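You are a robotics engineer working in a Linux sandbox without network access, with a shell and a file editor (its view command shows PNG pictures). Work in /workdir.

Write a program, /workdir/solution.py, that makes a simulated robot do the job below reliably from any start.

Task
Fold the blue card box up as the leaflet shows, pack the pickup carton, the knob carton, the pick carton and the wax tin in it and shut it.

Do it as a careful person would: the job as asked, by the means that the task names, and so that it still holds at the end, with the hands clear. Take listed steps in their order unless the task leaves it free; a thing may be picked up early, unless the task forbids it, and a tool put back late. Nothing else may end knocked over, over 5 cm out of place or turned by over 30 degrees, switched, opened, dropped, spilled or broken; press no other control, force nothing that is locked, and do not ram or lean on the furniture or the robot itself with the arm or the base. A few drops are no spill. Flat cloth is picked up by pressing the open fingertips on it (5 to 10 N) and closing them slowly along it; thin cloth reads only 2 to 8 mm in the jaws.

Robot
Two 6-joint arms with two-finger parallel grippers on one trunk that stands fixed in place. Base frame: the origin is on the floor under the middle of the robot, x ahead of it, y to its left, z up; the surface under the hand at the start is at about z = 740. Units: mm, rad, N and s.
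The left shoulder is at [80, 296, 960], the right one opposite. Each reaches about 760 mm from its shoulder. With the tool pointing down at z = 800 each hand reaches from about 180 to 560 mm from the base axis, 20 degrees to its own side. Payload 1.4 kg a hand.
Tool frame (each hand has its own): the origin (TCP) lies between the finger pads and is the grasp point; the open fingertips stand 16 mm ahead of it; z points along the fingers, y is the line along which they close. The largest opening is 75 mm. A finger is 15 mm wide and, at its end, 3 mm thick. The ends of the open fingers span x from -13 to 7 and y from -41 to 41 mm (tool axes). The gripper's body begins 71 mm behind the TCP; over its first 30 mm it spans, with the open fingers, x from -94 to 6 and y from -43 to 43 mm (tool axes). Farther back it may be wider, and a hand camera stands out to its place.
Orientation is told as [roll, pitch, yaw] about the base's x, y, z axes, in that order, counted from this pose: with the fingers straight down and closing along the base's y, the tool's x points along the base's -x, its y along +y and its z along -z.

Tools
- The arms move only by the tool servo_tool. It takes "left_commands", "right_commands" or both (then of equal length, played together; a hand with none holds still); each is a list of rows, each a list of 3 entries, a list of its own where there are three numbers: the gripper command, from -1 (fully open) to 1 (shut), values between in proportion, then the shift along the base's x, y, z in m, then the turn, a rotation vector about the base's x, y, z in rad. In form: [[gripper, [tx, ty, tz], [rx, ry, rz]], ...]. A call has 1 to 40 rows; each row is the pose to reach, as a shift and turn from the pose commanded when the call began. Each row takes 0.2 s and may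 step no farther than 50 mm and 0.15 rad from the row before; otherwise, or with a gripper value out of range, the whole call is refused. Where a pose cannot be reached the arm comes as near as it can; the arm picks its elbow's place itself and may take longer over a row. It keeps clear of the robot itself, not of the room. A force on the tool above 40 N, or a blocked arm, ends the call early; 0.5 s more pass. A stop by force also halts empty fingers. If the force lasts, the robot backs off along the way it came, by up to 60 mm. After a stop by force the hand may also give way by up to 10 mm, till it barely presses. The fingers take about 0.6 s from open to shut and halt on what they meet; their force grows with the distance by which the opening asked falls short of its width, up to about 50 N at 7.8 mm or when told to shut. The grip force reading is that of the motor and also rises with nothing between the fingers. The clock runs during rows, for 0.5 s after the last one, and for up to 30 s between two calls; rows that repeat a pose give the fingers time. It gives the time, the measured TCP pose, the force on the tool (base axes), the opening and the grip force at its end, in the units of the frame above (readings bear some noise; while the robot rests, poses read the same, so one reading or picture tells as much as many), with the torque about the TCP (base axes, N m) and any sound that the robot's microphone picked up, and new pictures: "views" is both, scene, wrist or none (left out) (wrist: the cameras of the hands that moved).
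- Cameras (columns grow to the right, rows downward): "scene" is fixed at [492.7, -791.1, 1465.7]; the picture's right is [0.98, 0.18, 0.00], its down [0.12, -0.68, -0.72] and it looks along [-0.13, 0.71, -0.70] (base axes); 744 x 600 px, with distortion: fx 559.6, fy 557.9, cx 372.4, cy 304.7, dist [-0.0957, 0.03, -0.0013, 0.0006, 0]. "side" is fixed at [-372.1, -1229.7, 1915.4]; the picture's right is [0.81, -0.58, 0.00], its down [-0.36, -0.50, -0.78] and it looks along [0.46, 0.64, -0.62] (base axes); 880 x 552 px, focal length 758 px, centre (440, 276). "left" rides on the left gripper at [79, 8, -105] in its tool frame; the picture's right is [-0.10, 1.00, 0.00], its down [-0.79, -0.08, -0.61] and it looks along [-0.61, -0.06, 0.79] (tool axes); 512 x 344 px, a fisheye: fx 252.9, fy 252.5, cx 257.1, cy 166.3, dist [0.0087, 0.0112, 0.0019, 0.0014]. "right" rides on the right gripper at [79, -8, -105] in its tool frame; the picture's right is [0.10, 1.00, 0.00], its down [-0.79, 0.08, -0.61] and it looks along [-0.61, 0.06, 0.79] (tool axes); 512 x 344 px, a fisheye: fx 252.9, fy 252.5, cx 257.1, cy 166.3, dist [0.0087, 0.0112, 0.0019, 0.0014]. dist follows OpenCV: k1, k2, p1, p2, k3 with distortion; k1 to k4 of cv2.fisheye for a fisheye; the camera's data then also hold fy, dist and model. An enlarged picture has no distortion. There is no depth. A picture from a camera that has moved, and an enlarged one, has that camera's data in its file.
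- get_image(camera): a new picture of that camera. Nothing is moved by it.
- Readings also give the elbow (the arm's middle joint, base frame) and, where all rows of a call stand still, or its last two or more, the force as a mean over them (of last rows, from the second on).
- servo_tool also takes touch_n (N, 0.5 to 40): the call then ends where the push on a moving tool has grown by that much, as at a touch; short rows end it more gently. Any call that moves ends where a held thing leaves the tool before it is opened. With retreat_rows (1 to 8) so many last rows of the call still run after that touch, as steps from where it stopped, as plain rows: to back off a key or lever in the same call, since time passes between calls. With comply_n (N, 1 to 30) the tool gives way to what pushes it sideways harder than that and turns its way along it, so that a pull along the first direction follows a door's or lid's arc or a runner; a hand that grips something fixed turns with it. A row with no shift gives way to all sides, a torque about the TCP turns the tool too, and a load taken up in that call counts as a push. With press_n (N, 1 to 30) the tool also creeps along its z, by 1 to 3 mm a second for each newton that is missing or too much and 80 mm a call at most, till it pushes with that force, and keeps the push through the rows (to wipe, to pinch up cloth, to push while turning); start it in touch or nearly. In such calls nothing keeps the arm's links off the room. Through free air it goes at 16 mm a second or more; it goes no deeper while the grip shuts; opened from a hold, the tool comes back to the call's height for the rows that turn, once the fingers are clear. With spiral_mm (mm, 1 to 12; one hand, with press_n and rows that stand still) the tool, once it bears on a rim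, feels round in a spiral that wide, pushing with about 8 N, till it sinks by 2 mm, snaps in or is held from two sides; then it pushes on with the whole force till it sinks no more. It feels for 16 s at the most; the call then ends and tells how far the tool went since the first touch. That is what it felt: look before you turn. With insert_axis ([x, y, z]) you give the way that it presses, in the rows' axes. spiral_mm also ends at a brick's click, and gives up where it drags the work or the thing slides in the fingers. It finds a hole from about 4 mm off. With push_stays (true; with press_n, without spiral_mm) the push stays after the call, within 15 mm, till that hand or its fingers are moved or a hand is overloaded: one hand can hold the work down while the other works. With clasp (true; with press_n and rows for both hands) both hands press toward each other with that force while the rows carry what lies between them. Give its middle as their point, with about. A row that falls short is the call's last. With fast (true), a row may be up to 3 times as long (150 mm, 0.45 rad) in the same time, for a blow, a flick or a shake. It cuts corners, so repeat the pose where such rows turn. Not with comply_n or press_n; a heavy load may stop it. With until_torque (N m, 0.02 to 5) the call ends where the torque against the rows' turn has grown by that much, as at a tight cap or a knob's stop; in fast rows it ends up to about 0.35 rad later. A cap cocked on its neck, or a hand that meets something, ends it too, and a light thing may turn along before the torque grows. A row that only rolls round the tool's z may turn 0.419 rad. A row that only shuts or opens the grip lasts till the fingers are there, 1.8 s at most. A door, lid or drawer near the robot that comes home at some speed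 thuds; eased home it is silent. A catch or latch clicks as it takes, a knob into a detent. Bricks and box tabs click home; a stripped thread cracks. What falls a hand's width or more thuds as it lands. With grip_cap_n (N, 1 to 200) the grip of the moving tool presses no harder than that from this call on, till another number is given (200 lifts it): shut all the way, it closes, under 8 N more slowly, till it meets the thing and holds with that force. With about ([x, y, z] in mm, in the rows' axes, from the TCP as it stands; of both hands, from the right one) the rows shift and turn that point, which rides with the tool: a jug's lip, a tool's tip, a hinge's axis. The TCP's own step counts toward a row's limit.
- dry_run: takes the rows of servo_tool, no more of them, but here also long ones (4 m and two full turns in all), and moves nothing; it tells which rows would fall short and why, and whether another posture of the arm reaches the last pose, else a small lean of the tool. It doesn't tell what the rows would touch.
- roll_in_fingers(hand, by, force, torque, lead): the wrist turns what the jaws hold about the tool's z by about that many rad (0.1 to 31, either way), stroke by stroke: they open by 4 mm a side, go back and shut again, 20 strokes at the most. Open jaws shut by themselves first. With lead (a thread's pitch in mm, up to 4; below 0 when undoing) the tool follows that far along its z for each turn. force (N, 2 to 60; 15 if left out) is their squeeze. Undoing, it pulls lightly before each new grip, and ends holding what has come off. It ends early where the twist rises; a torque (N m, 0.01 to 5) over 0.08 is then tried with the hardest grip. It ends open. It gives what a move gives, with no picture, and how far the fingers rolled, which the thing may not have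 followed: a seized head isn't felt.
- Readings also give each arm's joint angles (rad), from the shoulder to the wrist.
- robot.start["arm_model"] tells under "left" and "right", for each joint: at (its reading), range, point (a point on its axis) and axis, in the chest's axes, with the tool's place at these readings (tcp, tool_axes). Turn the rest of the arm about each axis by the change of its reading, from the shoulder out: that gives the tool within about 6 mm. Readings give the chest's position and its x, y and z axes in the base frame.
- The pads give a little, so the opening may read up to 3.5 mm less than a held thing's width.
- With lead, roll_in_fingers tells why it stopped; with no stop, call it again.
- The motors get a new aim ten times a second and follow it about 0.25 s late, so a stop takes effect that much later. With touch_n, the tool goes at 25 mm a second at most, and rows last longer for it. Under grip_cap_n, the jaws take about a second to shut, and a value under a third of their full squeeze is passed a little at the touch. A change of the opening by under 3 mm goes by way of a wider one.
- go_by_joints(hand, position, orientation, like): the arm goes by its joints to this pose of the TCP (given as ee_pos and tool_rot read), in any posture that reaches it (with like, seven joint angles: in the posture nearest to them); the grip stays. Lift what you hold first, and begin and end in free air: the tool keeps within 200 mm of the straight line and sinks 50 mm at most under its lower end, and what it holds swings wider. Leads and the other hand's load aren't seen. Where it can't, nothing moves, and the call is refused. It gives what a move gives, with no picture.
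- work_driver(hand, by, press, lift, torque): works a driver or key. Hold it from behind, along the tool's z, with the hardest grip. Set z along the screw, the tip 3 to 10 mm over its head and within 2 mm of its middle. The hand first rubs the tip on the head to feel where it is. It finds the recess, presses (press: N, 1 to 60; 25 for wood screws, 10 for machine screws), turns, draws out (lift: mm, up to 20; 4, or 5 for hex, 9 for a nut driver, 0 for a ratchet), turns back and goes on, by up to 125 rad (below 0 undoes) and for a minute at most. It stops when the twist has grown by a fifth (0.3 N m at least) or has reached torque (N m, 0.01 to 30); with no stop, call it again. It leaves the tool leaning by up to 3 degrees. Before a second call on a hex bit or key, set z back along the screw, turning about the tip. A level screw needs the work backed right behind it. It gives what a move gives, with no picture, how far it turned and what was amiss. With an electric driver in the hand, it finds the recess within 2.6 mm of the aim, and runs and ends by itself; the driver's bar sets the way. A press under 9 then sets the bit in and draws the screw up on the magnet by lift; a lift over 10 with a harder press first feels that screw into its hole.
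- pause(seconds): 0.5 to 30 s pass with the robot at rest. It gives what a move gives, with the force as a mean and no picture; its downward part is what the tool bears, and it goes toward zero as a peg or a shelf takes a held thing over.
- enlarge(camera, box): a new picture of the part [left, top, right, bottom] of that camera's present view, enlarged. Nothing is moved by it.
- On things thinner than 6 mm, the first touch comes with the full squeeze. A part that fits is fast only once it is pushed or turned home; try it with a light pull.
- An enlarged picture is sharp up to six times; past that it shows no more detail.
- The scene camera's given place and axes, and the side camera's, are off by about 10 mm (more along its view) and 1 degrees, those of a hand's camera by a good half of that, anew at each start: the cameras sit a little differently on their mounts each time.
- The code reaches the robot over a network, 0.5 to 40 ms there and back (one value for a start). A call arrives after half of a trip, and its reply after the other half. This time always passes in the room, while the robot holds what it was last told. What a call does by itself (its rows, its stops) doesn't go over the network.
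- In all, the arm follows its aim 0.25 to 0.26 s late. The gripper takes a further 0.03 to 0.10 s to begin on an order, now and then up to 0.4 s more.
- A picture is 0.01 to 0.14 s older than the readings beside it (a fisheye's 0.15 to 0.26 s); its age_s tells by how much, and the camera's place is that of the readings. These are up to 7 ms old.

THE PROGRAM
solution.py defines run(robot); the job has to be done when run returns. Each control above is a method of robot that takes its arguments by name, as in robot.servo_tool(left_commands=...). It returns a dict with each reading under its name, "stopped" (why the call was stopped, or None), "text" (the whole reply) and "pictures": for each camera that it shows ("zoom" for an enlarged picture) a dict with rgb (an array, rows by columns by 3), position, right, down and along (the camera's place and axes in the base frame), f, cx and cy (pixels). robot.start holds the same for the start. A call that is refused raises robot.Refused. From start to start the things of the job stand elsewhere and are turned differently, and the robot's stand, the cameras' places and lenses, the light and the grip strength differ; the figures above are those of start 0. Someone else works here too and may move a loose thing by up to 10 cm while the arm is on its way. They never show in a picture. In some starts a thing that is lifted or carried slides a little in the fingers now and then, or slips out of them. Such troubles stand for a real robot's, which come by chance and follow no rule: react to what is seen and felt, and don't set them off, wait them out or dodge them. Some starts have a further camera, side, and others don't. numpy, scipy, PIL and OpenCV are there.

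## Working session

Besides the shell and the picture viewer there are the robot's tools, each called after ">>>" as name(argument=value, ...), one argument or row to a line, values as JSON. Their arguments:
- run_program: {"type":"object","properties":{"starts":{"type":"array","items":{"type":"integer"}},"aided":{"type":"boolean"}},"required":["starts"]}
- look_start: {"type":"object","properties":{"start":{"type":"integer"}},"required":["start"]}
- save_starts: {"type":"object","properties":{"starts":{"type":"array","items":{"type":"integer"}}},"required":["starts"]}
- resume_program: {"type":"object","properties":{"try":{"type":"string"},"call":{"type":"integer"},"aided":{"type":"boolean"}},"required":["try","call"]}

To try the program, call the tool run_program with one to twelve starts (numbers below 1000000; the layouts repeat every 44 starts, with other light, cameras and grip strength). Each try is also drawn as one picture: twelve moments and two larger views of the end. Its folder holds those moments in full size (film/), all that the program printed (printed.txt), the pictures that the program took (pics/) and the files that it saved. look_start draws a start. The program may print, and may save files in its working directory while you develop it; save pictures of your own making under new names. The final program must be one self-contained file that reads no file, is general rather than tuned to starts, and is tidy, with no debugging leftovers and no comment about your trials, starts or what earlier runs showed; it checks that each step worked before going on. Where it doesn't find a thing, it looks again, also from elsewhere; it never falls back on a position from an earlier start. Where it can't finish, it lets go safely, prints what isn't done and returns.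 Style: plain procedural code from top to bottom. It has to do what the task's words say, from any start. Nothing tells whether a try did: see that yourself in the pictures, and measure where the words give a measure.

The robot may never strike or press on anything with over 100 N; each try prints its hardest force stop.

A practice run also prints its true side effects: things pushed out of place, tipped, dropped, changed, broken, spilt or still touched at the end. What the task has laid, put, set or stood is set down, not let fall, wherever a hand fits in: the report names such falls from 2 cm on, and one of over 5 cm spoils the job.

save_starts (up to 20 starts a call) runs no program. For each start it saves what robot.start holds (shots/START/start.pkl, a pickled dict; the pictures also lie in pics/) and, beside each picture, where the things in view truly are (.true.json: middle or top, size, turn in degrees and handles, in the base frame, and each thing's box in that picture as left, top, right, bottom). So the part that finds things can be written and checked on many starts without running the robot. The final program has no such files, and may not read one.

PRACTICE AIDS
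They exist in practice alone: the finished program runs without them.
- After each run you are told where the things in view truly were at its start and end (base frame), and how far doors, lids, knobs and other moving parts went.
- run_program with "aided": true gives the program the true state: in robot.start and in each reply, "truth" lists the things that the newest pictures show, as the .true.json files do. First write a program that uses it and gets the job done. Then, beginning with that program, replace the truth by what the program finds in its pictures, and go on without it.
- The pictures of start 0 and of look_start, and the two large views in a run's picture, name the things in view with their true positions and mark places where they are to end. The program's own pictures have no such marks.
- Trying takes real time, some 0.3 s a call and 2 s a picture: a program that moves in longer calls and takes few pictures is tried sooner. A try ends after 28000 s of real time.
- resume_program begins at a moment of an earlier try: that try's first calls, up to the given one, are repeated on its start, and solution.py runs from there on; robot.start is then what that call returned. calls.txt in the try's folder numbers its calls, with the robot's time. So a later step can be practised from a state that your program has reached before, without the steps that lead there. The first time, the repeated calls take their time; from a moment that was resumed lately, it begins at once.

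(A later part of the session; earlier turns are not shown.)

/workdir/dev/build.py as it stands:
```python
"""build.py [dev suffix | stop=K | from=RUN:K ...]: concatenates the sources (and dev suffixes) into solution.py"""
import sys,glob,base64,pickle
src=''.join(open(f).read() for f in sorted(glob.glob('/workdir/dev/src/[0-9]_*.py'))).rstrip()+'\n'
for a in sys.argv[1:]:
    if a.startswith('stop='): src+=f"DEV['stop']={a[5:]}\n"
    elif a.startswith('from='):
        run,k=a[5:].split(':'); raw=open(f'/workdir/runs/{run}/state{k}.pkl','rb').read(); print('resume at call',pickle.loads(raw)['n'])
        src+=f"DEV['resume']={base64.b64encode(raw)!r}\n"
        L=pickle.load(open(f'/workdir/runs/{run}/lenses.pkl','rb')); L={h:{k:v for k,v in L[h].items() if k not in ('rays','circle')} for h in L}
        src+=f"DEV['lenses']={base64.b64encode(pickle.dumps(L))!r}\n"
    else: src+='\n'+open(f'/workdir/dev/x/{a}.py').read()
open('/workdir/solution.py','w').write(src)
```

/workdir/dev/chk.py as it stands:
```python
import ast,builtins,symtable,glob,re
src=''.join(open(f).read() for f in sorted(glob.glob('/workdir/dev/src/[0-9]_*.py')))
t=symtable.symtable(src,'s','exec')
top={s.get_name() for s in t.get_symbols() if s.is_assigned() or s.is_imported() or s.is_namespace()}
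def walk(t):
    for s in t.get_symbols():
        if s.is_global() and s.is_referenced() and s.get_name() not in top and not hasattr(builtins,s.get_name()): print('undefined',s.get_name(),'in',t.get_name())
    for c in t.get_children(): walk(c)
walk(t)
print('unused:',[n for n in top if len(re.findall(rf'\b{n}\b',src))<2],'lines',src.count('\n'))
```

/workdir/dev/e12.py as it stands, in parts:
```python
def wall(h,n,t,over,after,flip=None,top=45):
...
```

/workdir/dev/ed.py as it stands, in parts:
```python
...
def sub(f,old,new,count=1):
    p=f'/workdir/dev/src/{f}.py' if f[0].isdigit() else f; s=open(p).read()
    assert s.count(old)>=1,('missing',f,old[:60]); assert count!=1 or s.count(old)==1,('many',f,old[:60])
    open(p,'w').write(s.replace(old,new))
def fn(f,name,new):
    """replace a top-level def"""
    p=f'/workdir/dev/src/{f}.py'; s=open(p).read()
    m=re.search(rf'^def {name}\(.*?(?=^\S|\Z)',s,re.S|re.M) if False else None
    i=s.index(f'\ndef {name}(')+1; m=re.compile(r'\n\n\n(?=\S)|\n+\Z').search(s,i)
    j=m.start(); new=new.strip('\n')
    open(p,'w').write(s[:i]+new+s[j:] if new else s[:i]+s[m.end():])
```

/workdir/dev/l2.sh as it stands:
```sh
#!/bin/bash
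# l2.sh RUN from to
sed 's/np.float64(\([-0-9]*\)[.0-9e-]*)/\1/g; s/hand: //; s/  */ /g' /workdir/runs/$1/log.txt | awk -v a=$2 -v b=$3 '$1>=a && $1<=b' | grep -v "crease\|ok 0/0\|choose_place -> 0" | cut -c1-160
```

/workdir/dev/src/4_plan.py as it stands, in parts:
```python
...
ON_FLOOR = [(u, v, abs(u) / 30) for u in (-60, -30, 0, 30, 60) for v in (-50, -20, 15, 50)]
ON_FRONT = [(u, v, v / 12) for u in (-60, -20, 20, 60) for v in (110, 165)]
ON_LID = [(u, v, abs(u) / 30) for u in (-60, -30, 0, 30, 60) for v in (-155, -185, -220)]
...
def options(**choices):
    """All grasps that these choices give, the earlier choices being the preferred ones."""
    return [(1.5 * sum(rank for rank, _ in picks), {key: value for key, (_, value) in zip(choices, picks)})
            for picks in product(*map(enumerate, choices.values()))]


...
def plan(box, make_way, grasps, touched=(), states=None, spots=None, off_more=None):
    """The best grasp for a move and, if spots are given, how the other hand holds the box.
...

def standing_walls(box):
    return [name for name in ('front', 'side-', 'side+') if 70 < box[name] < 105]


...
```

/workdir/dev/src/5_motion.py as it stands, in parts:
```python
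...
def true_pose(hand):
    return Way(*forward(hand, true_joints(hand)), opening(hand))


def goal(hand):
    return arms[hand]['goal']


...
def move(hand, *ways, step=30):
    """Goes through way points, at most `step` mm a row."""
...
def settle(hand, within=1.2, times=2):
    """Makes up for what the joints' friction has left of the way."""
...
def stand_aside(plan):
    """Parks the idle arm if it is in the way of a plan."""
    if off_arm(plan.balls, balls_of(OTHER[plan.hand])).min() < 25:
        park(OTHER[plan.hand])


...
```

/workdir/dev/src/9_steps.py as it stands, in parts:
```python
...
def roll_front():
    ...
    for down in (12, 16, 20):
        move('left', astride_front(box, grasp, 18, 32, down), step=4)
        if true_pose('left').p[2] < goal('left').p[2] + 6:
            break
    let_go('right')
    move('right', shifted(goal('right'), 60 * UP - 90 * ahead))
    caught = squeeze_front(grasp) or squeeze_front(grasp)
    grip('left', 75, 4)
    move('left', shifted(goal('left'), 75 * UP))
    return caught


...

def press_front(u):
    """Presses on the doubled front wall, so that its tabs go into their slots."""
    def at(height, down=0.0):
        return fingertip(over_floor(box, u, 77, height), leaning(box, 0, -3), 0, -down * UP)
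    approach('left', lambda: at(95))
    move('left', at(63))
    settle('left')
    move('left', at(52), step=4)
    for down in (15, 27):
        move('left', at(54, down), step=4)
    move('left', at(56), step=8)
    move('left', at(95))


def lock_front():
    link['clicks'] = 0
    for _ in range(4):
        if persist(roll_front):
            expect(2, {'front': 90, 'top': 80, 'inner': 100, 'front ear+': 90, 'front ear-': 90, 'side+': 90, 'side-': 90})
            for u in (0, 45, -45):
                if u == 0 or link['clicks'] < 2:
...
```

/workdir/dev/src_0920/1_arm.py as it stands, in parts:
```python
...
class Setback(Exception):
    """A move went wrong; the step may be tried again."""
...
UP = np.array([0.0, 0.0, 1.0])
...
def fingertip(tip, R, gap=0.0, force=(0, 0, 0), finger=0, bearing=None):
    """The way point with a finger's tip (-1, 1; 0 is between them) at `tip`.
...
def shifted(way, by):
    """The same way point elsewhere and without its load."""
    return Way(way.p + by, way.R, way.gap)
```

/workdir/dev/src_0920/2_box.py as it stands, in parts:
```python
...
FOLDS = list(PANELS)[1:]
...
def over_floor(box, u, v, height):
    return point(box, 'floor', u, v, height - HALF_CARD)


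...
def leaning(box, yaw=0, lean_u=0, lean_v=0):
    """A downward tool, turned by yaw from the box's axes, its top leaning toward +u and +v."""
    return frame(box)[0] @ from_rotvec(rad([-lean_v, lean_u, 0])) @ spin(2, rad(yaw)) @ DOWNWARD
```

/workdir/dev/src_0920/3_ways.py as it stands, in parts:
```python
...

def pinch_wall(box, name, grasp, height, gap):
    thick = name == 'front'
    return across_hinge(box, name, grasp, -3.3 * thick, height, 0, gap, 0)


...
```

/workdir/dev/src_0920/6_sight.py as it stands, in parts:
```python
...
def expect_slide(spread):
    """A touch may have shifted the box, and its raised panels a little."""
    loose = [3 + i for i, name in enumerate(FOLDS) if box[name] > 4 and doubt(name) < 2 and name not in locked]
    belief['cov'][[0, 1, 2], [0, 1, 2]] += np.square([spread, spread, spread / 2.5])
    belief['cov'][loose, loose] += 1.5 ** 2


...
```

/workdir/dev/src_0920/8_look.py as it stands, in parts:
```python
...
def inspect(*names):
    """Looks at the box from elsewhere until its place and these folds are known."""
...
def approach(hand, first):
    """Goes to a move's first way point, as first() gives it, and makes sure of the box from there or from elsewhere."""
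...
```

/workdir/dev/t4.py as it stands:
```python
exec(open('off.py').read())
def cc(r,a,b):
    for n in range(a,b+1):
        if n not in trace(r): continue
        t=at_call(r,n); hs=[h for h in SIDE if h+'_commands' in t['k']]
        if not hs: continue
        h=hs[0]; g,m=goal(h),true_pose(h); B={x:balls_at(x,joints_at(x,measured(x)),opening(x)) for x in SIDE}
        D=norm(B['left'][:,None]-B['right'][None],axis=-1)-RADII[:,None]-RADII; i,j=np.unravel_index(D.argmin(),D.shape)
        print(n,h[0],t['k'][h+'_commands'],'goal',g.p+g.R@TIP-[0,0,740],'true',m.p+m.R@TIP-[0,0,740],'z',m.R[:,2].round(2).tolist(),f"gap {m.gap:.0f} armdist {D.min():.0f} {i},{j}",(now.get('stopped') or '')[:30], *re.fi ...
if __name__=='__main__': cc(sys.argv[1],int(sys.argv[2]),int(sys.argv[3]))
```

```bash
cd /workdir/dev; python3 t4.py 103_start15 274 288; python3 t4.py 103_start12 343 352; ./l2.sh 103_start15 270 290; cat ed.py
```

```text
274 l 3 goal [388.2 -45.2   5.5] true [381.2 -43.4   4.4] z [0.07, -0.02, -1.0] gap 12 armdist 126 8,16 
276 l 8 goal [387.8 -47.5   5.5] true [382.8 -46.2   8.8] z [0.08, -0.02, -1.0] gap 12 armdist 125 8,16 
277 l 4 goal [387.8 -47.5   5.5] true [390.7 -46.4   9.7] z [0.11, -0.01, -0.99] gap 75 armdist 125 8,16 
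278 l 3 goal [387.8 -47.5  80.5] true [390.2 -45.3  80.1] z [0.11, -0.01, -0.99] gap 75 armdist 121 33,13 
279 l 3 goal [387.8 -47.4  95. ] true [386.4 -45.7  95. ] z [0.05, -0.0, -1.0] gap 0 armdist 126 15,13 
280 l 1 goal [387.8 -47.4  95. ] true [386.5 -45.7  95.1] z [0.05, -0.0, -1.0] gap 0 armdist 126 15,13 
281 l 2 goal [392.2 -47.7  63. ] true [393.9 -47.   64.4] z [0.05, -0.01, -1.0] gap 0 armdist 134 13,13 
282 l 1 goal [392.2 -47.7  63. ] true [392.2 -46.2  61.1] z [0.05, -0.01, -1.0] gap 0 armdist 135 13,13 
283 l 1 goal [392.2 -47.7  63. ] true [391.7 -46.9  60.8] z [0.05, -0.0, -1.0] gap 0 armdist 134 13,13 
284 l 3 goal [392.2 -47.7  52. ] true [390.7 -46.8  49.2] z [0.05, -0.01, -1.0] gap 0 armdist 135 13,13 
285 l 5 goal [392.2 -47.7  54. ] true [380.1 -32.2   9.8] z [0.0, 0.07, -1.0] gap 0 armdist 132 8,16 
286 l 4 goal [392.2 -47.7  54. ] true [377.9 -29.3   2. ] z [-0.0, 0.08, -1.0] gap 0 armdist 131 8,16 
287 l 9 goal [392.2 -47.7  56. ] true [389.9 -43.6  45.1] z [0.04, 0.01, -1.0] gap 0 armdist 136 13,13 
288 l 2 goal [392.2 -47.7  95. ] true [391.4 -45.9  91.6] z [0.05, 0.01, -1.0] gap 0 armdist 131 15,13 
343 l 3 goal [391.4 -47.3  80.5] true [391.7 -44.5  77.5] z [0.1, 0.01, -0.99] gap 74 armdist 97 33,13 
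344 l 3 goal [391.4 -47.2  95. ] true [391.3 -46.3  94.2] z [0.05, 0.0, -1.0] gap 0 armdist 102 15,13 
345 l 1 goal [391.4 -47.2  95. ] true [391.3 -46.2  94.4] z [0.05, 0.0, -1.0] gap 0 armdist 102 15,13 
346 l 2 goal [392.6 -45.9  63. ] true [394.  -46.4  63.9] z [0.05, 0.0, -1.0] gap 0 armdist 111 15,13 
347 l 1 goal [392.6 -45.9  63. ] true [391.7 -44.4  59.4] z [0.05, 0.01, -1.0] gap 0 armdist 113 15,13 
348 l 1 goal [392.6 -45.9  63. ] true [391.5 -43.9  59.6] z [0.05, 0.01, -1.0] gap 0 armdist 113 15,13 
349 l 3 goal [392.6 -45.9  52. ] true [391.8 -44.9  57.9] z [0.04, -0.01, -1.0] gap 0 armdist 114 15,13 
350 l 5 goal [392.6 -45.9  54. ] true [390.9 -44.6  54.3] z [0.04, -0.0, -1.0] gap 0 armdist 115 15,13 
351 l 4 goal [392.6 -45.9  54. ] true [389.  -45.1  50.1] z [0.04, -0.0, -1.0] gap 0 armdist 115 15,13 
352 l 9 goal [392.6 -45.9  56. ] true [390.2 -45.2  58.2] z [0.04, -0.01, -1.0] gap 0 armdist 113 15,13 
 276 517 squeeze_front -> True 0s
 278 520 press_front 0
 280 521 look#45l ok 42/67 380(-8) -124(+7) -9(-1) WT=80/76 BE+=-2/-19
 288 531 press_front 45
 288 531 !! Setback out of reach
 288 531 back_off
import re
def sub(f,old,new,count=1):
    p=f'/workdir/dev/src/{f}.py' if f[0].isdigit() else f; s=open(p).read()
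    assert s.count(old)>=1,('missing',f,old[:60]); assert count!=1 or s.count(old)==1,('many',f,old[:60])
    open(p,'w').write(s.replace(old,new))
def fn(f,name,new):
    """replace a top-level def"""
    p=f'/workdir/dev/src/{f}.py'; s=open(p).read()
    m=re.search(rf'^def {name}\(.*?(?=^\S|\Z)',s,re.S|re.M) if False else None
    i=s.index(f'\ndef {name}(')+1; m=re.compile(r'\n\n\n(?=\S)|\n+\Z').search(s,i)
    j=m.start(); new=new.strip('\n')
    open(p,'w').write(s[:i]+new+s[j:] if new else s[:i]+s[m.end():])
```

```bash
cd /workdir/dev; cat > /tmp/e.py <<'EOF'
exec(open('/workdir/dev/ed.py').read())
sub('3_ways','''def pinch_wall(''','''def press_way(box, u, grasp):
    """The shut fingers press on the top of the doubled front wall."""
    return [fingertip(over_floor(box, u, 77, height), leaning(box, grasp['yaw'], grasp['pitch'], -3), 0, -down * UP)
            for height, down in ((95, 0), (63, 0), (52, 0), (54, 15), (54, 27), (56, 0), (95, 0))]


def pinch_wall(''')
sub('4_plan','''def standing_walls(''','''def plan_press(box, u):
    grasps = options(hand=('left', 'right'), yaw=(35, -35, 0, 70, -70), pitch=(0, -8, 8))
    return plan(box, lambda grasp: press_way(box, u, grasp)[:5:2], grasps, FOLDS)


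def standing_walls(''')
fn('9_steps','press_front','''
def press_front(u):
    """Presses on the doubled front wall, so that its tabs go into their slots."""
    inspect()
    best = plan_press(box, u)
    if best.score < -4:
        return
    stand_aside(best)
    approach(best.hand, lambda: press_way(box, u, best.grasp)[0])
    way = press_way(box, u, best.grasp)
    move(best.hand, way[1])
    settle(best.hand)
    move(best.hand, *way[2:4], step=4)
    if true_pose(best.hand).p[2] < way[3].p[2] - 14:
        raise Setback('the fingers missed the front wall')
    move(best.hand, way[4], step=4)
    move(best.hand, way[5], step=8)
    move(best.hand, way[6])
    expect_slide(2.5)
''')
sub('9_steps','''    move('left', shifted(goal('left'), 75 * UP))
    return caught''','''    move('left', shifted(goal('left'), 75 * UP))
    expect_slide(8)
    return caught''')
sub('4_plan','''ON_FRONT = [(u, v, v / 12) for u in (-60, -20, 20, 60) for v in (110, 165)]''','''ON_FRONT = [(u, 110, 9) for u in (-60, -20, 20, 60)]''')
EOF
python3 /tmp/e.py; python3 build.py log; cat mockall.sh; time ./mockall.sh 0 1 2 3 4 5 6 7 8 9 10 11 12 13 14 16 17 18 19
```

```text
#!/bin/bash
export OMP_NUM_THREADS=1 OPENBLAS_NUM_THREADS=1
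echo "$@" | tr ' ' '\n' | xargs -P2 -I{} sh -c 'python3 /workdir/dev/mock2.py {} 1 > /tmp/mock{}.txt 2>&1'
for s in "$@"; do f=/tmp/mock$s.txt; echo "$s: moves $(grep -c move_box $f) aside $(grep -c put_aside $f) drag $(grep -c drag_nearer $f) tight $(grep -c TIGHT $f) setb $(grep -c '!! Set' $f) | $(tail -1 $f | sed -E 's/ +/ /g' | cut -c1-110)"; done
0: moves 2 aside 1 drag 0 tight 1 setb 0 |  461 861 DONE cpu 21
1: moves 4 aside 2 drag 0 tight 1 setb 0 |  497 952 DONE cpu 43
2: moves 4 aside 3 drag 0 tight 1 setb 0 |  512 949 DONE cpu 32
3: moves 5 aside 2 drag 0 tight 1 setb 0 |  506 965 DONE cpu 46
4: moves 0 aside 0 drag 0 tight 0 setb 0 | KeyError: 'crank'
5: moves 3 aside 2 drag 0 tight 1 setb 0 |  488 928 DONE cpu 25
6: moves 4 aside 2 drag 0 tight 1 setb 0 |  498 970 DONE cpu 66
7: moves 3 aside 4 drag 0 tight 1 setb 0 |  515 974 DONE cpu 51
8: moves 0 aside 0 drag 0 tight 0 setb 0 | KeyError: 'crank'
9: moves 4 aside 1 drag 0 tight 1 setb 0 |  482 905 DONE cpu 29
10: moves 2 aside 3 drag 0 tight 0 setb 0 |  494 948 DONE cpu 50
11: moves 4 aside 2 drag 0 tight 1 setb 0 |  498 948 DONE cpu 32
12: moves 6 aside 2 drag 0 tight 1 setb 0 |  512 986 DONE cpu 55
13: moves 5 aside 2 drag 0 tight 1 setb 0 |  508 968 DONE cpu 39
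14: moves 2 aside 2 drag 0 tight 1 setb 0 |  481 916 DONE cpu 47
16: moves 4 aside 0 drag 0 tight 1 setb 0 |  465 872 DONE cpu 31
17: moves 5 aside 2 drag 0 tight 1 setb 0 |  505 989 DONE cpu 65
18: moves 4 aside 2 drag 0 tight 2 setb 0 |  495 937 DONE cpu 48
19: moves 5 aside 2 drag 0 tight 1 setb 0 |  504 947 DONE cpu 35
real	6m14.316s
user	11m1.664s
sys	0m53.415s
```

```bash
cd /workdir/dev; cp -r src src_1005; python3 build.py log; python3 chk.py | tail -5
```

```text
unused: ['run'] lines 2619
```

>>> run_program(
  starts=[20,21,22,23],
)

```text
start 20: the program ran to its end; ended at 1380 s after 780 calls; force stops 0; side effects: none; picture: runs/104_start20/film.png
truly, at the start (base frame, mm): blue card box middle [434.0, -121.0, 741.0], turned -171.0 degrees; pickup carton middle [662.0, 204.0, 753.0], turned -90.0 degrees; blue card box inside top [435.0, -122.0, 743.0], turned -171.0 degrees; knob carton middle [493.0, 257.0, 752.0], turned -60.0 degrees; pick carton middle [453.0, 142.0, 749.0], turned 49.0 degrees; wax tin middle [374.0, 277.0, 749.0], turned -47.0 degrees; blue card box right side middle [308.0, -140.0, 741.0], turned to -0.0 degrees (shut 90.0, open 0.0); blue card box right front ear middle [291.0, -34.0, 741.0], turned to -0.0 degrees (shut 90.0, open 0.0); blue card box front wall middle [418.0, -14.0, 741.0], turned to -0.0 degrees (shut 90.0, open 0.0); blue card box right back ear middle [324.0, -246.0, 741.0], turned to 0.0 degrees (shut 90.0, open 0.0); blue card box wall top middle [413.0, 16.0, 741.0], turned to 0.0 degrees (shut 90.0, open 0.0); blue card box inner wall middle [409.0, 45.0, 741.0], turned to 0.0 degrees (shut 90.0, open 0.0); blue card box back wall middle [451.0, -228.0, 741.0], turned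 to -0.0 degrees (shut 90.0, open 0.0); blue card box left side middle [561.0, -101.0, 741.0], turned to -0.0 degrees (shut 90.0, open 0.0); blue card box right lid wing middle [351.0, -351.0, 741.0], turned to 0.0 degrees (shut 90.0, open 0.0); blue card box left front ear middle [544.0, 5.0, 741.0], turned to -0.0 degrees (shut 90.0, open 0.0)
truly, at the end (base frame, mm): blue card box middle [378.0, -55.0, 741.0], turned -172.0 degrees; pickup carton middle [380.0, -56.0, 756.0], turned -79.0 degrees; blue card box inside top [378.0, -57.0, 743.0], turned -172.0 degrees; knob carton middle [435.0, -38.0, 755.0], turned -80.0 degrees; pick carton middle [321.0, -33.0, 752.0], turned 8.0 degrees; wax tin middle [328.0, -92.0, 752.0], turned -41.0 degrees; crank middle [453.0, 485.0, 805.0], turned -90.0 degrees; red thumb nut middle [453.0, 520.0, 813.0], turned -90.0 degrees; white spacer middle [453.0, 520.0, 802.0], turned -93.0 degrees; new roller middle [438.0, 360.0, 758.0], turned -70.0 degrees; gold dome knob middle [373.0, -559.0, 749.0], turned -90.0 degrees; small black nut middle [476.0, 487.0, 779.0], turned -90.0 degrees; rusty roller middle [453.0, 520.0, 778.0], turned -90.0 degrees; brass guide roller middle [476.0, 487.0, 767.0], turned -90.0 degrees; tailpiece nut middle [433.0, -559.0, 747.0], turned -90.0 degrees; small black nut middle [476.0, 553.0, 779.0], turned -90.0 degrees
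truly, parts that move: blue card box right side turns from 90 (shut) to 0 (open) degrees: -0 at the start, -0 to 162.2 on the way, 90.2 at the end; blue card box right front ear turns from 90 (shut) to 0 (open) degrees: -0 at the start, -76.6 to 163.5 on the way, 89.6 at the end; blue card box front wall turns from 90 (shut) to 0 (open) degrees: -0 at the start, -0.2 to 90.5 on the way, 89.5 at the end; blue card box right back ear turns from 90 (shut) to 0 (open) degrees: 0 at the start, -76.9 to 172 on the way, 89.5 at the end; blue card box wall top turns from 90 (shut) to 0 (open) degrees: 0 at the start, -0.7 to 97.1 on the way, 89.9 at the end; blue card box inner wall turns from 90 (shut) to 0 (open) degrees: 0 at the start, -0.1 to 109.7 on the way, 89.3 at the end; blue card box back wall turns from 90 (shut) to 0 (open) degrees: -0 at the start, -0.7 to 90.5 on the way, 87.8 at the end; blue card box left side turns from 90 (shut) to 0 (open) degrees: -0 at the start, -0 to 160.5 on the way, 89.7 at the end
reached 9

start 21: the program ran to its end; ended at 1486 s after 855 calls; force stops 0; side effects: none; picture: runs/104_start21/film.png
truly, at the start (base frame, mm): blue card box middle [347.0, -175.0, 741.0], turned -171.0 degrees; pickup carton middle [549.0, 274.0, 753.0], turned 17.0 degrees; blue card box inside top [347.0, -177.0, 743.0], turned -171.0 degrees; knob carton middle [331.0, 201.0, 752.0], turned -59.0 degrees; pick carton middle [442.0, 130.0, 749.0], turned 114.0 degrees; wax tin middle [431.0, 261.0, 749.0], turned 4.0 degrees; red thumb nut middle [303.0, 520.0, 813.0], turned -90.0 degrees; white spacer middle [303.0, 520.0, 802.0], turned -93.0 degrees; small black nut middle [326.0, 553.0, 779.0], turned -90.0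 degrees; crank middle [303.0, 485.0, 805.0], turned -90.0 degrees; rusty roller middle [303.0, 520.0, 778.0], turned -90.0 degrees; brass guide roller middle [326.0, 553.0, 767.0], turned -90.0 degrees; small black nut middle [326.0, 487.0, 779.0], turned -90.0 degrees; brass guide roller middle [326.0, 487.0, 767.0], turned -90.0 degrees; blue card box front wall middle [330.0, -68.0, 741.0], turned to -0.0 degrees (shut 90.0, open 0.0); blue card box wall top middle [326.0, -39.0, 741.0], turned to 0.0 degrees (shut 90.0, open 0.0)
truly, at the end (base frame, mm): blue card box middle [380.0, -16.0, 741.0], turned -170.0 degrees; pickup carton middle [380.0, -2.0, 756.0], turned -79.0 degrees; blue card box inside top [381.0, -18.0, 743.0], turned -170.0 degrees; knob carton middle [438.0, 3.0, 755.0], turned -79.0 degrees; pick carton middle [324.0, 6.0, 752.0], turned -171.0 degrees; wax tin middle [333.0, -57.0, 752.0], turned 8.0 degrees; crank middle [303.0, 485.0, 805.0], turned -90.0 degrees; red thumb nut middle [303.0, 520.0, 813.0], turned -90.0 degrees; small black nut middle [326.0, 487.0, 779.0], turned -90.0 degrees; brass guide roller middle [326.0, 487.0, 767.0], turned -90.0 degrees; new roller middle [288.0, 360.0, 758.0], turned -70.0 degrees; small black nut middle [326.0, 553.0, 779.0], turned -90.0 degrees; brass guide roller middle [326.0, 553.0, 767.0], turned -90.0 degrees; tailpiece nut middle [283.0, -559.0, 747.0], turned -90.0 degrees; gold dome knob middle [223.0, -559.0, 749.0], turned -90.0 degrees; tailpiece nut middle [283.0, -611.0, 747.0], turned -90.0 degrees
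truly, parts that move: blue card box front wall turns from 90 (shut) to 0 (open) degrees: -0 at the start, -0.2 to 90.7 on the way, 89.5 at the end; blue card box wall top turns from 90 (shut) to 0 (open) degrees: 0 at the start, -0.5 to 96.3 on the way, 92.7 at the end; blue card box inner wall turns from 90 (shut) to 0 (open) degrees: 0 at the start, -0.1 to 109.5 on the way, 86.5 at the end; blue card box right lid wing turns from 90 (shut) to 0 (open) degrees: 0 at the start, 0 to 169.3 on the way, 97.2 at the end; blue card box lid turns from 90 (shut) to 0 (open) degrees: -0 at the start, -0.8 to 94.7 on the way, 94.7 at the end; blue card box left lid wing turns from 90 (shut) to 0 (open) degrees: 0 at the start, 0 to 165.3 on the way, 94.6 at the end; blue card box right side turns from 90 (shut) to 0 (open) degrees: -0 at the start, -0 to 158.4 on the way, 89.7 at the end; blue card box back wall turns from 90 (shut) to 0 (open) degrees: -0 at the start, -0.5 to 90.5 on the way, 87.8 at the end
reached 9

start 22: the program ran to its end; ended at 1158 s after 639 calls; force stops 0; side effects: none; picture: runs/104_start22/film.png
truly, at the start (base frame, mm): blue card box middle [315.0, -223.0, 741.0], turned 148.0 degrees; pickup carton middle [383.0, 182.0, 753.0], turned -86.0 degrees; blue card box inside top [314.0, -224.0, 743.0], turned 148.0 degrees; knob carton middle [249.0, 9.0, 752.0], turned 111.0 degrees; pick carton middle [466.0, 150.0, 749.0], turned -77.0 degrees; wax tin middle [307.0, 103.0, 749.0], turned 2.0 degrees; new roller middle [288.0, 260.0, 758.0], turned -70.0 degrees; blue card box front wall middle [372.0, -131.0, 741.0], turned to -0.0 degrees (shut 90.0, open 0.0); blue card box right side middle [206.0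, -156.0, 741.0], turned to -0.0 degrees (shut 90.0, open 0.0); blue card box wall top middle [387.0, -105.0, 741.0], turned to 0.0 degrees (shut 90.0, open 0.0); blue card box right front ear middle [262.0, -64.0, 741.0], turned to -0.0 degrees (shut 90.0, open 0.0); blue card box inner wall middle [403.0, -80.0, 741.0], turned to 0.0 degrees (shut 90.0, open 0.0); crank middle [303.0, 385.0, 805.0], turned -90.0 degrees; blue card box back wall middle [258.0, -315.0, 741.0], turned to -0.0 degrees (shut 90.0, open 0.0); blue card box right back ear middle [150.0, -247.0, 741.0], turned to 0.0 degrees (shut 90.0, open 0.0); blue card box left side middle [424.0, -290.0, 741.0], turned to -0.0 degrees (shut 90.0, open 0.0)
truly, at the end (base frame, mm): blue card box middle [378.0, -32.0, 741.0], turned -171.0 degrees; pickup carton middle [385.0, -28.0, 756.0], turned 100.0 degrees; blue card box inside top [378.0, -34.0, 743.0], turned -171.0 degrees; knob carton middle [441.0, -15.0, 755.0], turned 99.0 degrees; pick carton middle [324.0, -11.0, 752.0], turned 9.0 degrees; wax tin middle [329.0, -73.0, 752.0], turned -74.0 degrees; red thumb nut middle [303.0, 420.0, 813.0], turned -90.0 degrees; white spacer middle [303.0, 420.0, 802.0], turned -93.0 degrees; crank middle [303.0, 385.0, 805.0], turned -90.0 degrees; small black nut middle [326.0, 387.0, 779.0], turned -90.0 degrees; rusty roller middle [303.0, 420.0, 778.0], turned -90.0 degrees; small black nut middle [326.0, 453.0, 779.0], turned -90.0 degrees; brass guide roller middle [326.0, 387.0, 767.0], turned -90.0 degrees; brass guide roller middle [326.0, 453.0, 767.0], turned -90.0 degrees; new roller middle [288.0, 260.0, 758.0], turned -70.0 degrees; scrap tray middle [318.0, 620.0, 754.0], turned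 -90.0 degrees
truly, parts that move: blue card box front wall turns from 90 (shut) to 0 (open) degrees: -0 at the start, -0.2 to 90.5 on the way, 89.5 at the end; blue card box right side turns from 90 (shut) to 0 (open) degrees: -0 at the start, -0 to 156.3 on the way, 89.8 at the end; blue card box wall top turns from 90 (shut) to 0 (open) degrees: 0 at the start, -0.6 to 96.9 on the way, 92.5 at the end; blue card box right front ear turns from 90 (shut) to 0 (open) degrees: -0 at the start, -55.3 to 162.4 on the way, 89.6 at the end; blue card box inner wall turns from 90 (shut) to 0 (open) degrees: 0 at the start, -0.1 to 109.4 on the way, 86.8 at the end; blue card box back wall turns from 90 (shut) to 0 (open) degrees: -0 at the start, -0.6 to 90.5 on the way, 88.2 at the end; blue card box right back ear turns from 90 (shut) to 0 (open) degrees: 0 at the start, -55.5 to 164.9 on the way, 89.5 at the end; blue card box left side turns from 90 (shut) to 0 (open) degrees: -0 at the start, -0 to 148.5 on the way, 89.6 at the end
reached 9

start 23: the program ran to its end; ended at 843 s after 497 calls; force stops 0; side effects: order box front is still touched; order box inner is still touched; picture: runs/104_start23/film.png
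truly, at the start (base frame, mm): blue card box middle [456.0, -82.0, 741.0], turned -179.0 degrees; pickup carton middle [438.0, 179.0, 753.0], turned -84.0 degrees; blue card box inside top [456.0, -84.0, 743.0], turned -179.0 degrees; knob carton middle [548.0, 185.0, 752.0], turned -165.0 degrees; pick carton middle [345.0, 159.0, 749.0], turned -126.0 degrees; wax tin middle [675.0, 149.0, 749.0], turned 91.0 degrees; blue card box right side middle [328.0, -84.0, 741.0], turned to -0.0 degrees (shut 90.0, open 0.0); new roller middle [388.0, 310.0, 758.0], turned -70.0 degrees; blue card box right back ear middle [330.0, -192.0, 741.0], turned to 0.0 degrees (shut 90.0, open 0.0); blue card box right front ear middle [327.0, 23.0, 741.0], turned to -0.0 degrees (shut 90.0, open 0.0); crank middle [403.0, 435.0, 805.0], turned -90.0 degrees; blue card box back wall middle [458.0, -191.0, 741.0], turned to 0.0 degrees (shut 90.0, open 0.0); blue card box right lid wing middle [342.0, -299.0, 741.0], turned to 0.0 degrees (shut 90.0, open 0.0); blue card box front wall middle [455.0, 26.0, 741.0], turned to -0.0 degrees (shut 90.0, open 0.0); red thumb nut middle [403.0, 470.0, 813.0], turned -90.0 degrees; small black nut middle [426.0, 437.0, 779.0], turned -90.0 degrees
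truly, at the end (base frame, mm): blue card box middle [381.0, -135.0, 742.0], turned 180.0 degrees; pickup carton middle [438.0, 179.0, 753.0], turned -84.0 degrees; blue card box inside top [381.0, -136.0, 743.0], turned 180.0 degrees; knob carton middle [548.0, 185.0, 752.0], turned -165.0 degrees; pick carton middle [345.0, 159.0, 749.0], turned -126.0 degrees; wax tin middle [675.0, 149.0, 749.0], turned 91.0 degrees; blue card box front wall middle [381.0, -27.0, 747.0], turned to 10.9 degrees (shut 90.0, open 0.0); blue card box wall top middle [381.0, 2.0, 754.0], turned to 24.5 degrees (shut 90.0, open 0.0); blue card box inner wall middle [381.0, 3.0, 782.0], turned to 57.1 degrees (shut 90.0, open 0.0); blue card box right front ear middle [306.0, -55.0, 771.0], turned to 86.9 degrees (shut 90.0, open 0.0); blue card box left front ear middle [453.0, -54.0, 768.0], turned to 84.4 degrees (shut 90.0, open 0.0); blue card box right side middle [277.0, -135.0, 768.0], turned to 84.7 degrees (shut 90.0, open 0.0); blue card box left side middle [482.0, -135.0, 768.0], turned to 90.4 degrees (shut 90.0, open 0.0); blue card box right back ear middle [275.0, -242.0, 768.0], turned to -3.3 degrees (shut 90.0, open 0.0); blue card box back wall middle [381.0, -243.0, 742.0], turned to -0.1 degrees (shut 90.0, open 0.0); blue card box lid middle [381.0, -346.0, 741.0], turned to 0.1 degrees (shut 90.0, open 0.0)
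truly, parts that move: blue card box right side turns from 90 (shut) to 0 (open) degrees: -0 at the start, -0 to 143.6 on the way, 84.7 at the end; blue card box right back ear turns from 90 (shut) to 0 (open) degrees: 0 at the start, -16.4 to 0.3 on the way, -3.3 at the end; blue card box right front ear turns from 90 (shut) to 0 (open) degrees: -0 at the start, -16.1 to 160.4 on the way, 86.9 at the end; blue card box back wall turns from 90 (shut) to 0 (open) degrees: 0 at the start, -1.1 to 0.3 on the way, -0.1 at the end; blue card box right lid wing turns from 90 (shut) to 0 (open) degrees: 0 at the start, 0 to 0.2 on the way, 0.2 at the end; blue card box front wall turns from 90 (shut) to 0 (open) degrees: -0 at the start, -0.5 to 90.5 on the way, 10.9 at the end; blue card box lid flap turns from 90 (shut) to 0 (open) degrees: -0 at the start, -0 to -0 on the way, 0 at the end; blue card box lid turns from 90 (shut) to 0 (open) degrees: -0 at the start, -0.3 to 0.4 on the way, 0.1 at the end
FAILED in 3 the fingers missed the front wall
```

```bash
cd /workdir/runs; for d in 104_*; do echo $d; grep -E "==|!!|STOP|BAD|would meet|put_aside|turn_item|Trace|click|thud" $d/log.txt | grep -v "held thing left" | sed 's/  */ /g' | cut -c1-140; done; cd /workdir/dev; ./l2.sh 104_start23 215 500
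```

```text
104_start20
 0 0 == 0 finding the things cpu 0
 27 61 == 1 the side walls cpu 7
 240 424 == 2 the front ears cpu 61
 325 581 == 3 the front wall cpu 73
 397 697 TEXT 02], [0.0, 1.0, 0.0], [-0.0002, 0.0, 1.0]] heard: click, click
 400 704 == 4 the back ears cpu 78
 444 796 == 5 the wings and the flap cpu 86
 529 950 look#86r BAD 0/29 384 -86 18 W-=17?
 612 1105 == 6 the back wall cpu 110
 638 1160 == 7 packing cpu 115
 638 1160 put_aside pickup carton
 638 1160 turn_item pickup carton
 738 1304 == 8 shutting cpu 121
104_start21
 0 0 == 0 finding the things cpu 0
 27 56 == 1 the side walls cpu 7
 202 355 TEXT ed as far as the arm can: row 14 (row 14: the arm would meet the other arm; short by 8.0 mm and 0.0 
 204 360 !! Setback the arm fell short
 234 412 == 2 the front ears cpu 58
 323 565 == 3 the front wall cpu 69
 386 672 TEXT 0, 0.0], [0.0, 1.0, 0.0], [0.0, 0.0, 1.0]] heard: click, click
 391 680 == 4 the back ears cpu 71
 438 804 == 5 the wings and the flap cpu 110
 588 1070 STOP stopped in row 9 (left hand): the arm was blocked (hand on something outside); the commanded pose is now the measured one
 590 1074 !! Setback stopped in row 9 (left hand): the arm was blocked (hand on something outside); the commanded pose is now the measured o
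 616 1114 == 6 the back wall cpu 136
 677 1221 == 7 packing cpu 142
 677 1221 put_aside pickup carton
 740 1313 !! Setback the knob carton has been moved
 805 1396 == 8 shutting cpu 147
104_start22
 0 0 == 0 finding the things cpu 0
 27 61 == 1 the side walls cpu 7
 27 61 put_aside knob carton .
 147 279 == 2 the front ears cpu 53
 147 279 put_aside wax tin .
 232 430 == 3 the front wall cpu 65
 291 526 TEXT 02], [0.0, 1.0, 0.0], [-0.0002, 0.0, 1.0]] heard: click, click
 294 533 == 4 the back ears cpu 67
 309 564 put_aside pickup carton .
 359 687 == 5 the wings and the flap cpu 149
 429 811 look#68r BAD 0/29 385 -36 -2 W-=5?
 493 929 == 6 the back wall cpu 175
 520 984 == 7 packing cpu 179
 594 1077 == 8 shutting cpu 183
104_start23
 0 0 == 0 finding the things cpu 0
 27 58 == 1 the side walls cpu 7
 194 356 == 2 the front ears cpu 39
 283 519 == 3 the front wall cpu 58
 407 726 look#66l BAD 46/91 382 -145 3
 439 771 look#69l BAD 33/83 384 -145 3
 443 777 !! Setback the fingers missed the front wall
 457 794 !! Setback the fingers missed the front wall
 471 811 !! Setback the fingers missed the front wall
 484 827 !! Setback the fingers missed the front wall
 497 843 !! Setback the fingers missed the front wall
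 216 395 look#39r ok 85/104 374 -120 1 FE-=-20?
 216 395 make_room -> P(21 {right, flip: 1, along: 0, pitch: -3} None) 3s
 216 395 lift inner right {right, flip: 1, along: 0, pitch: -3}
 218 400 look#40r ok 62/66 374 -119 1 FE-=-20?
 236 424 look#41r ok 22/24 374 -119 1 IW=16? FE-=-20?
 238 429 look#42l ok 111/116 374 -119 1 IW=14 FE-=-4
 238 429 fold front ear+ 78 145 158 (375 -120 2)
 238 429 bend front ear+ 145 (375 -120 2)
 238 429 make_room -> P(18 {left, yaw: 0, lean: 20, pitch: -30} (0, -50)) 0s
 238 429 hold_down right 0 -50 . 14
 240 434 look#43r ok 93/96 374 -119 1
 245 441 look#44l ok 61/65 376 -121 1
 256 462 look#45l ok 66/69 376 -120 1 S+=85 FE+=86
 256 462 fold front ear- 78 145 158 (375 -120 2)
 256 462 bend front ear- 145 (375 -120 2)
 256 462 move_box (390 -120 2)
 259 477 look#46r ok 76/84 376 -121 1
 266 486 look#47r ok 81/88 390 -121 2
 266 486 make_room -> P(13 {left, yaw: 0, lean: 20, pitch: 0} (0, -50)) 5s
 266 486 hold_down right 0 -50 . 14
 268 490 look#48r ok 84/87 390 -121 2
 272 498 look#49l ok 84/89 389 -122 2
 283 519 look#50l ok 114/134 388 -119 2 S-=80 FE-=88
 283 519 == 3 the front wall cpu 58
 283 519 roll_front
 283 519 make_room -> P(19 {left, pitch: -6} (0, -50)) 0s
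 283 519 seat +
 286 528 look#51r ok 88/90 389 -119 2
 289 532 seat -
 292 543 look#52l ok 116/123 389 -119 2 S+=91
 296 549 hold_down right 0 -50 . 14
 299 558 look#53r ok 101/104 390 -119 2
 304 567 look#54l ok 61/69 390 -119 1
 321 589 STOP stopped in row 5 (left hand): the held thing left the tool; the commanded pose is now the measured one
 335 609 squeeze_front -> True 0s
 337 612 press_front 0
 339 615 look#55r ok 142/147 398 -114 1 FW=93 S-=85
 341 618 look#56l ok 40/63 399 -117 1
 348 628 press_front 45
 351 635 look#57r ok 55/59 400 -117 1
 358 644 press_front -45
 361 653 look#58l ok 66/78 399 -120 2
 368 662 roll_front
 368 662 move_box (375 -120 2)
 371 673 look#59r ok 46/67 398 -119 1
 381 685 look#60r ok 58/61 379 -168 3 FE-=89
 381 685 move_box (375 -120 2)
 383 690 look#61r ok 53/64 381 -170 2
 391 700 look#62r ok 57/59 379 -149 3
 391 700 move_box (375 -120 2)
 393 704 look#63r ok 50/65 380 -150 3
 400 714 look#64r ok 56/59 380 -145 3
 400 714 make_room -> P(-1 {left, pitch: -6} (0, -50)) 10s
 400 714 hold_down right 0 -50 . 14
 402 717 look#65r ok 44/51 382 -145 3
 407 726 look#66l BAD 46/91 382 -145 3
 407 726 look#67l ok 64/77 381 -145 3 FW=13 S+=93? FE+=91? S-=87
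 433 763 squeeze_front -> True 0s
 435 766 press_front 0
 437 769 look#68l ok 92/138 384 -145 3 S-=86
 439 771 look#69l BAD 33/83 384 -145 3
 439 771 look#70l ok 54/77 387 -142 3 S+=86 FE+=90? BE+=-44 FE-=91?
 443 777 !! Setback the fingers missed the front wall
 443 777 back_off
 449 784 press_front 0
 451 786 look#71r ok 147/182 386 -127 1 S+=88 FE+=90? FE-=86
 453 789 look#72l ok 57/61 385 -127 2 FE+=90?
 457 794 !! Setback the fingers missed the front wall
 457 794 back_off
 462 800 press_front 0
 464 802 look#73r ok 201/223 386 -126 1 FE+=90?
 467 806 look#74l ok 57/63 386 -126 1 FE+=90?
 471 811 !! Setback the fingers missed the front wall
 471 811 back_off
 476 817 press_front 0
 478 820 look#75l ok 75/81 384 -128 2 FE+=90?
 480 822 look#76l ok 56/63 384 -126 1 FE+=90?
 484 827 !! Setback the fingers missed the front wall
 484 827 back_off
 489 833 press_front 0
 491 836 look#77r ok 149/172 382 -125 2 FE+=90?
 493 838 look#78l ok 57/64 382 -126 1 FE+=90?
 497 843 !! Setback the fingers missed the front wall
```

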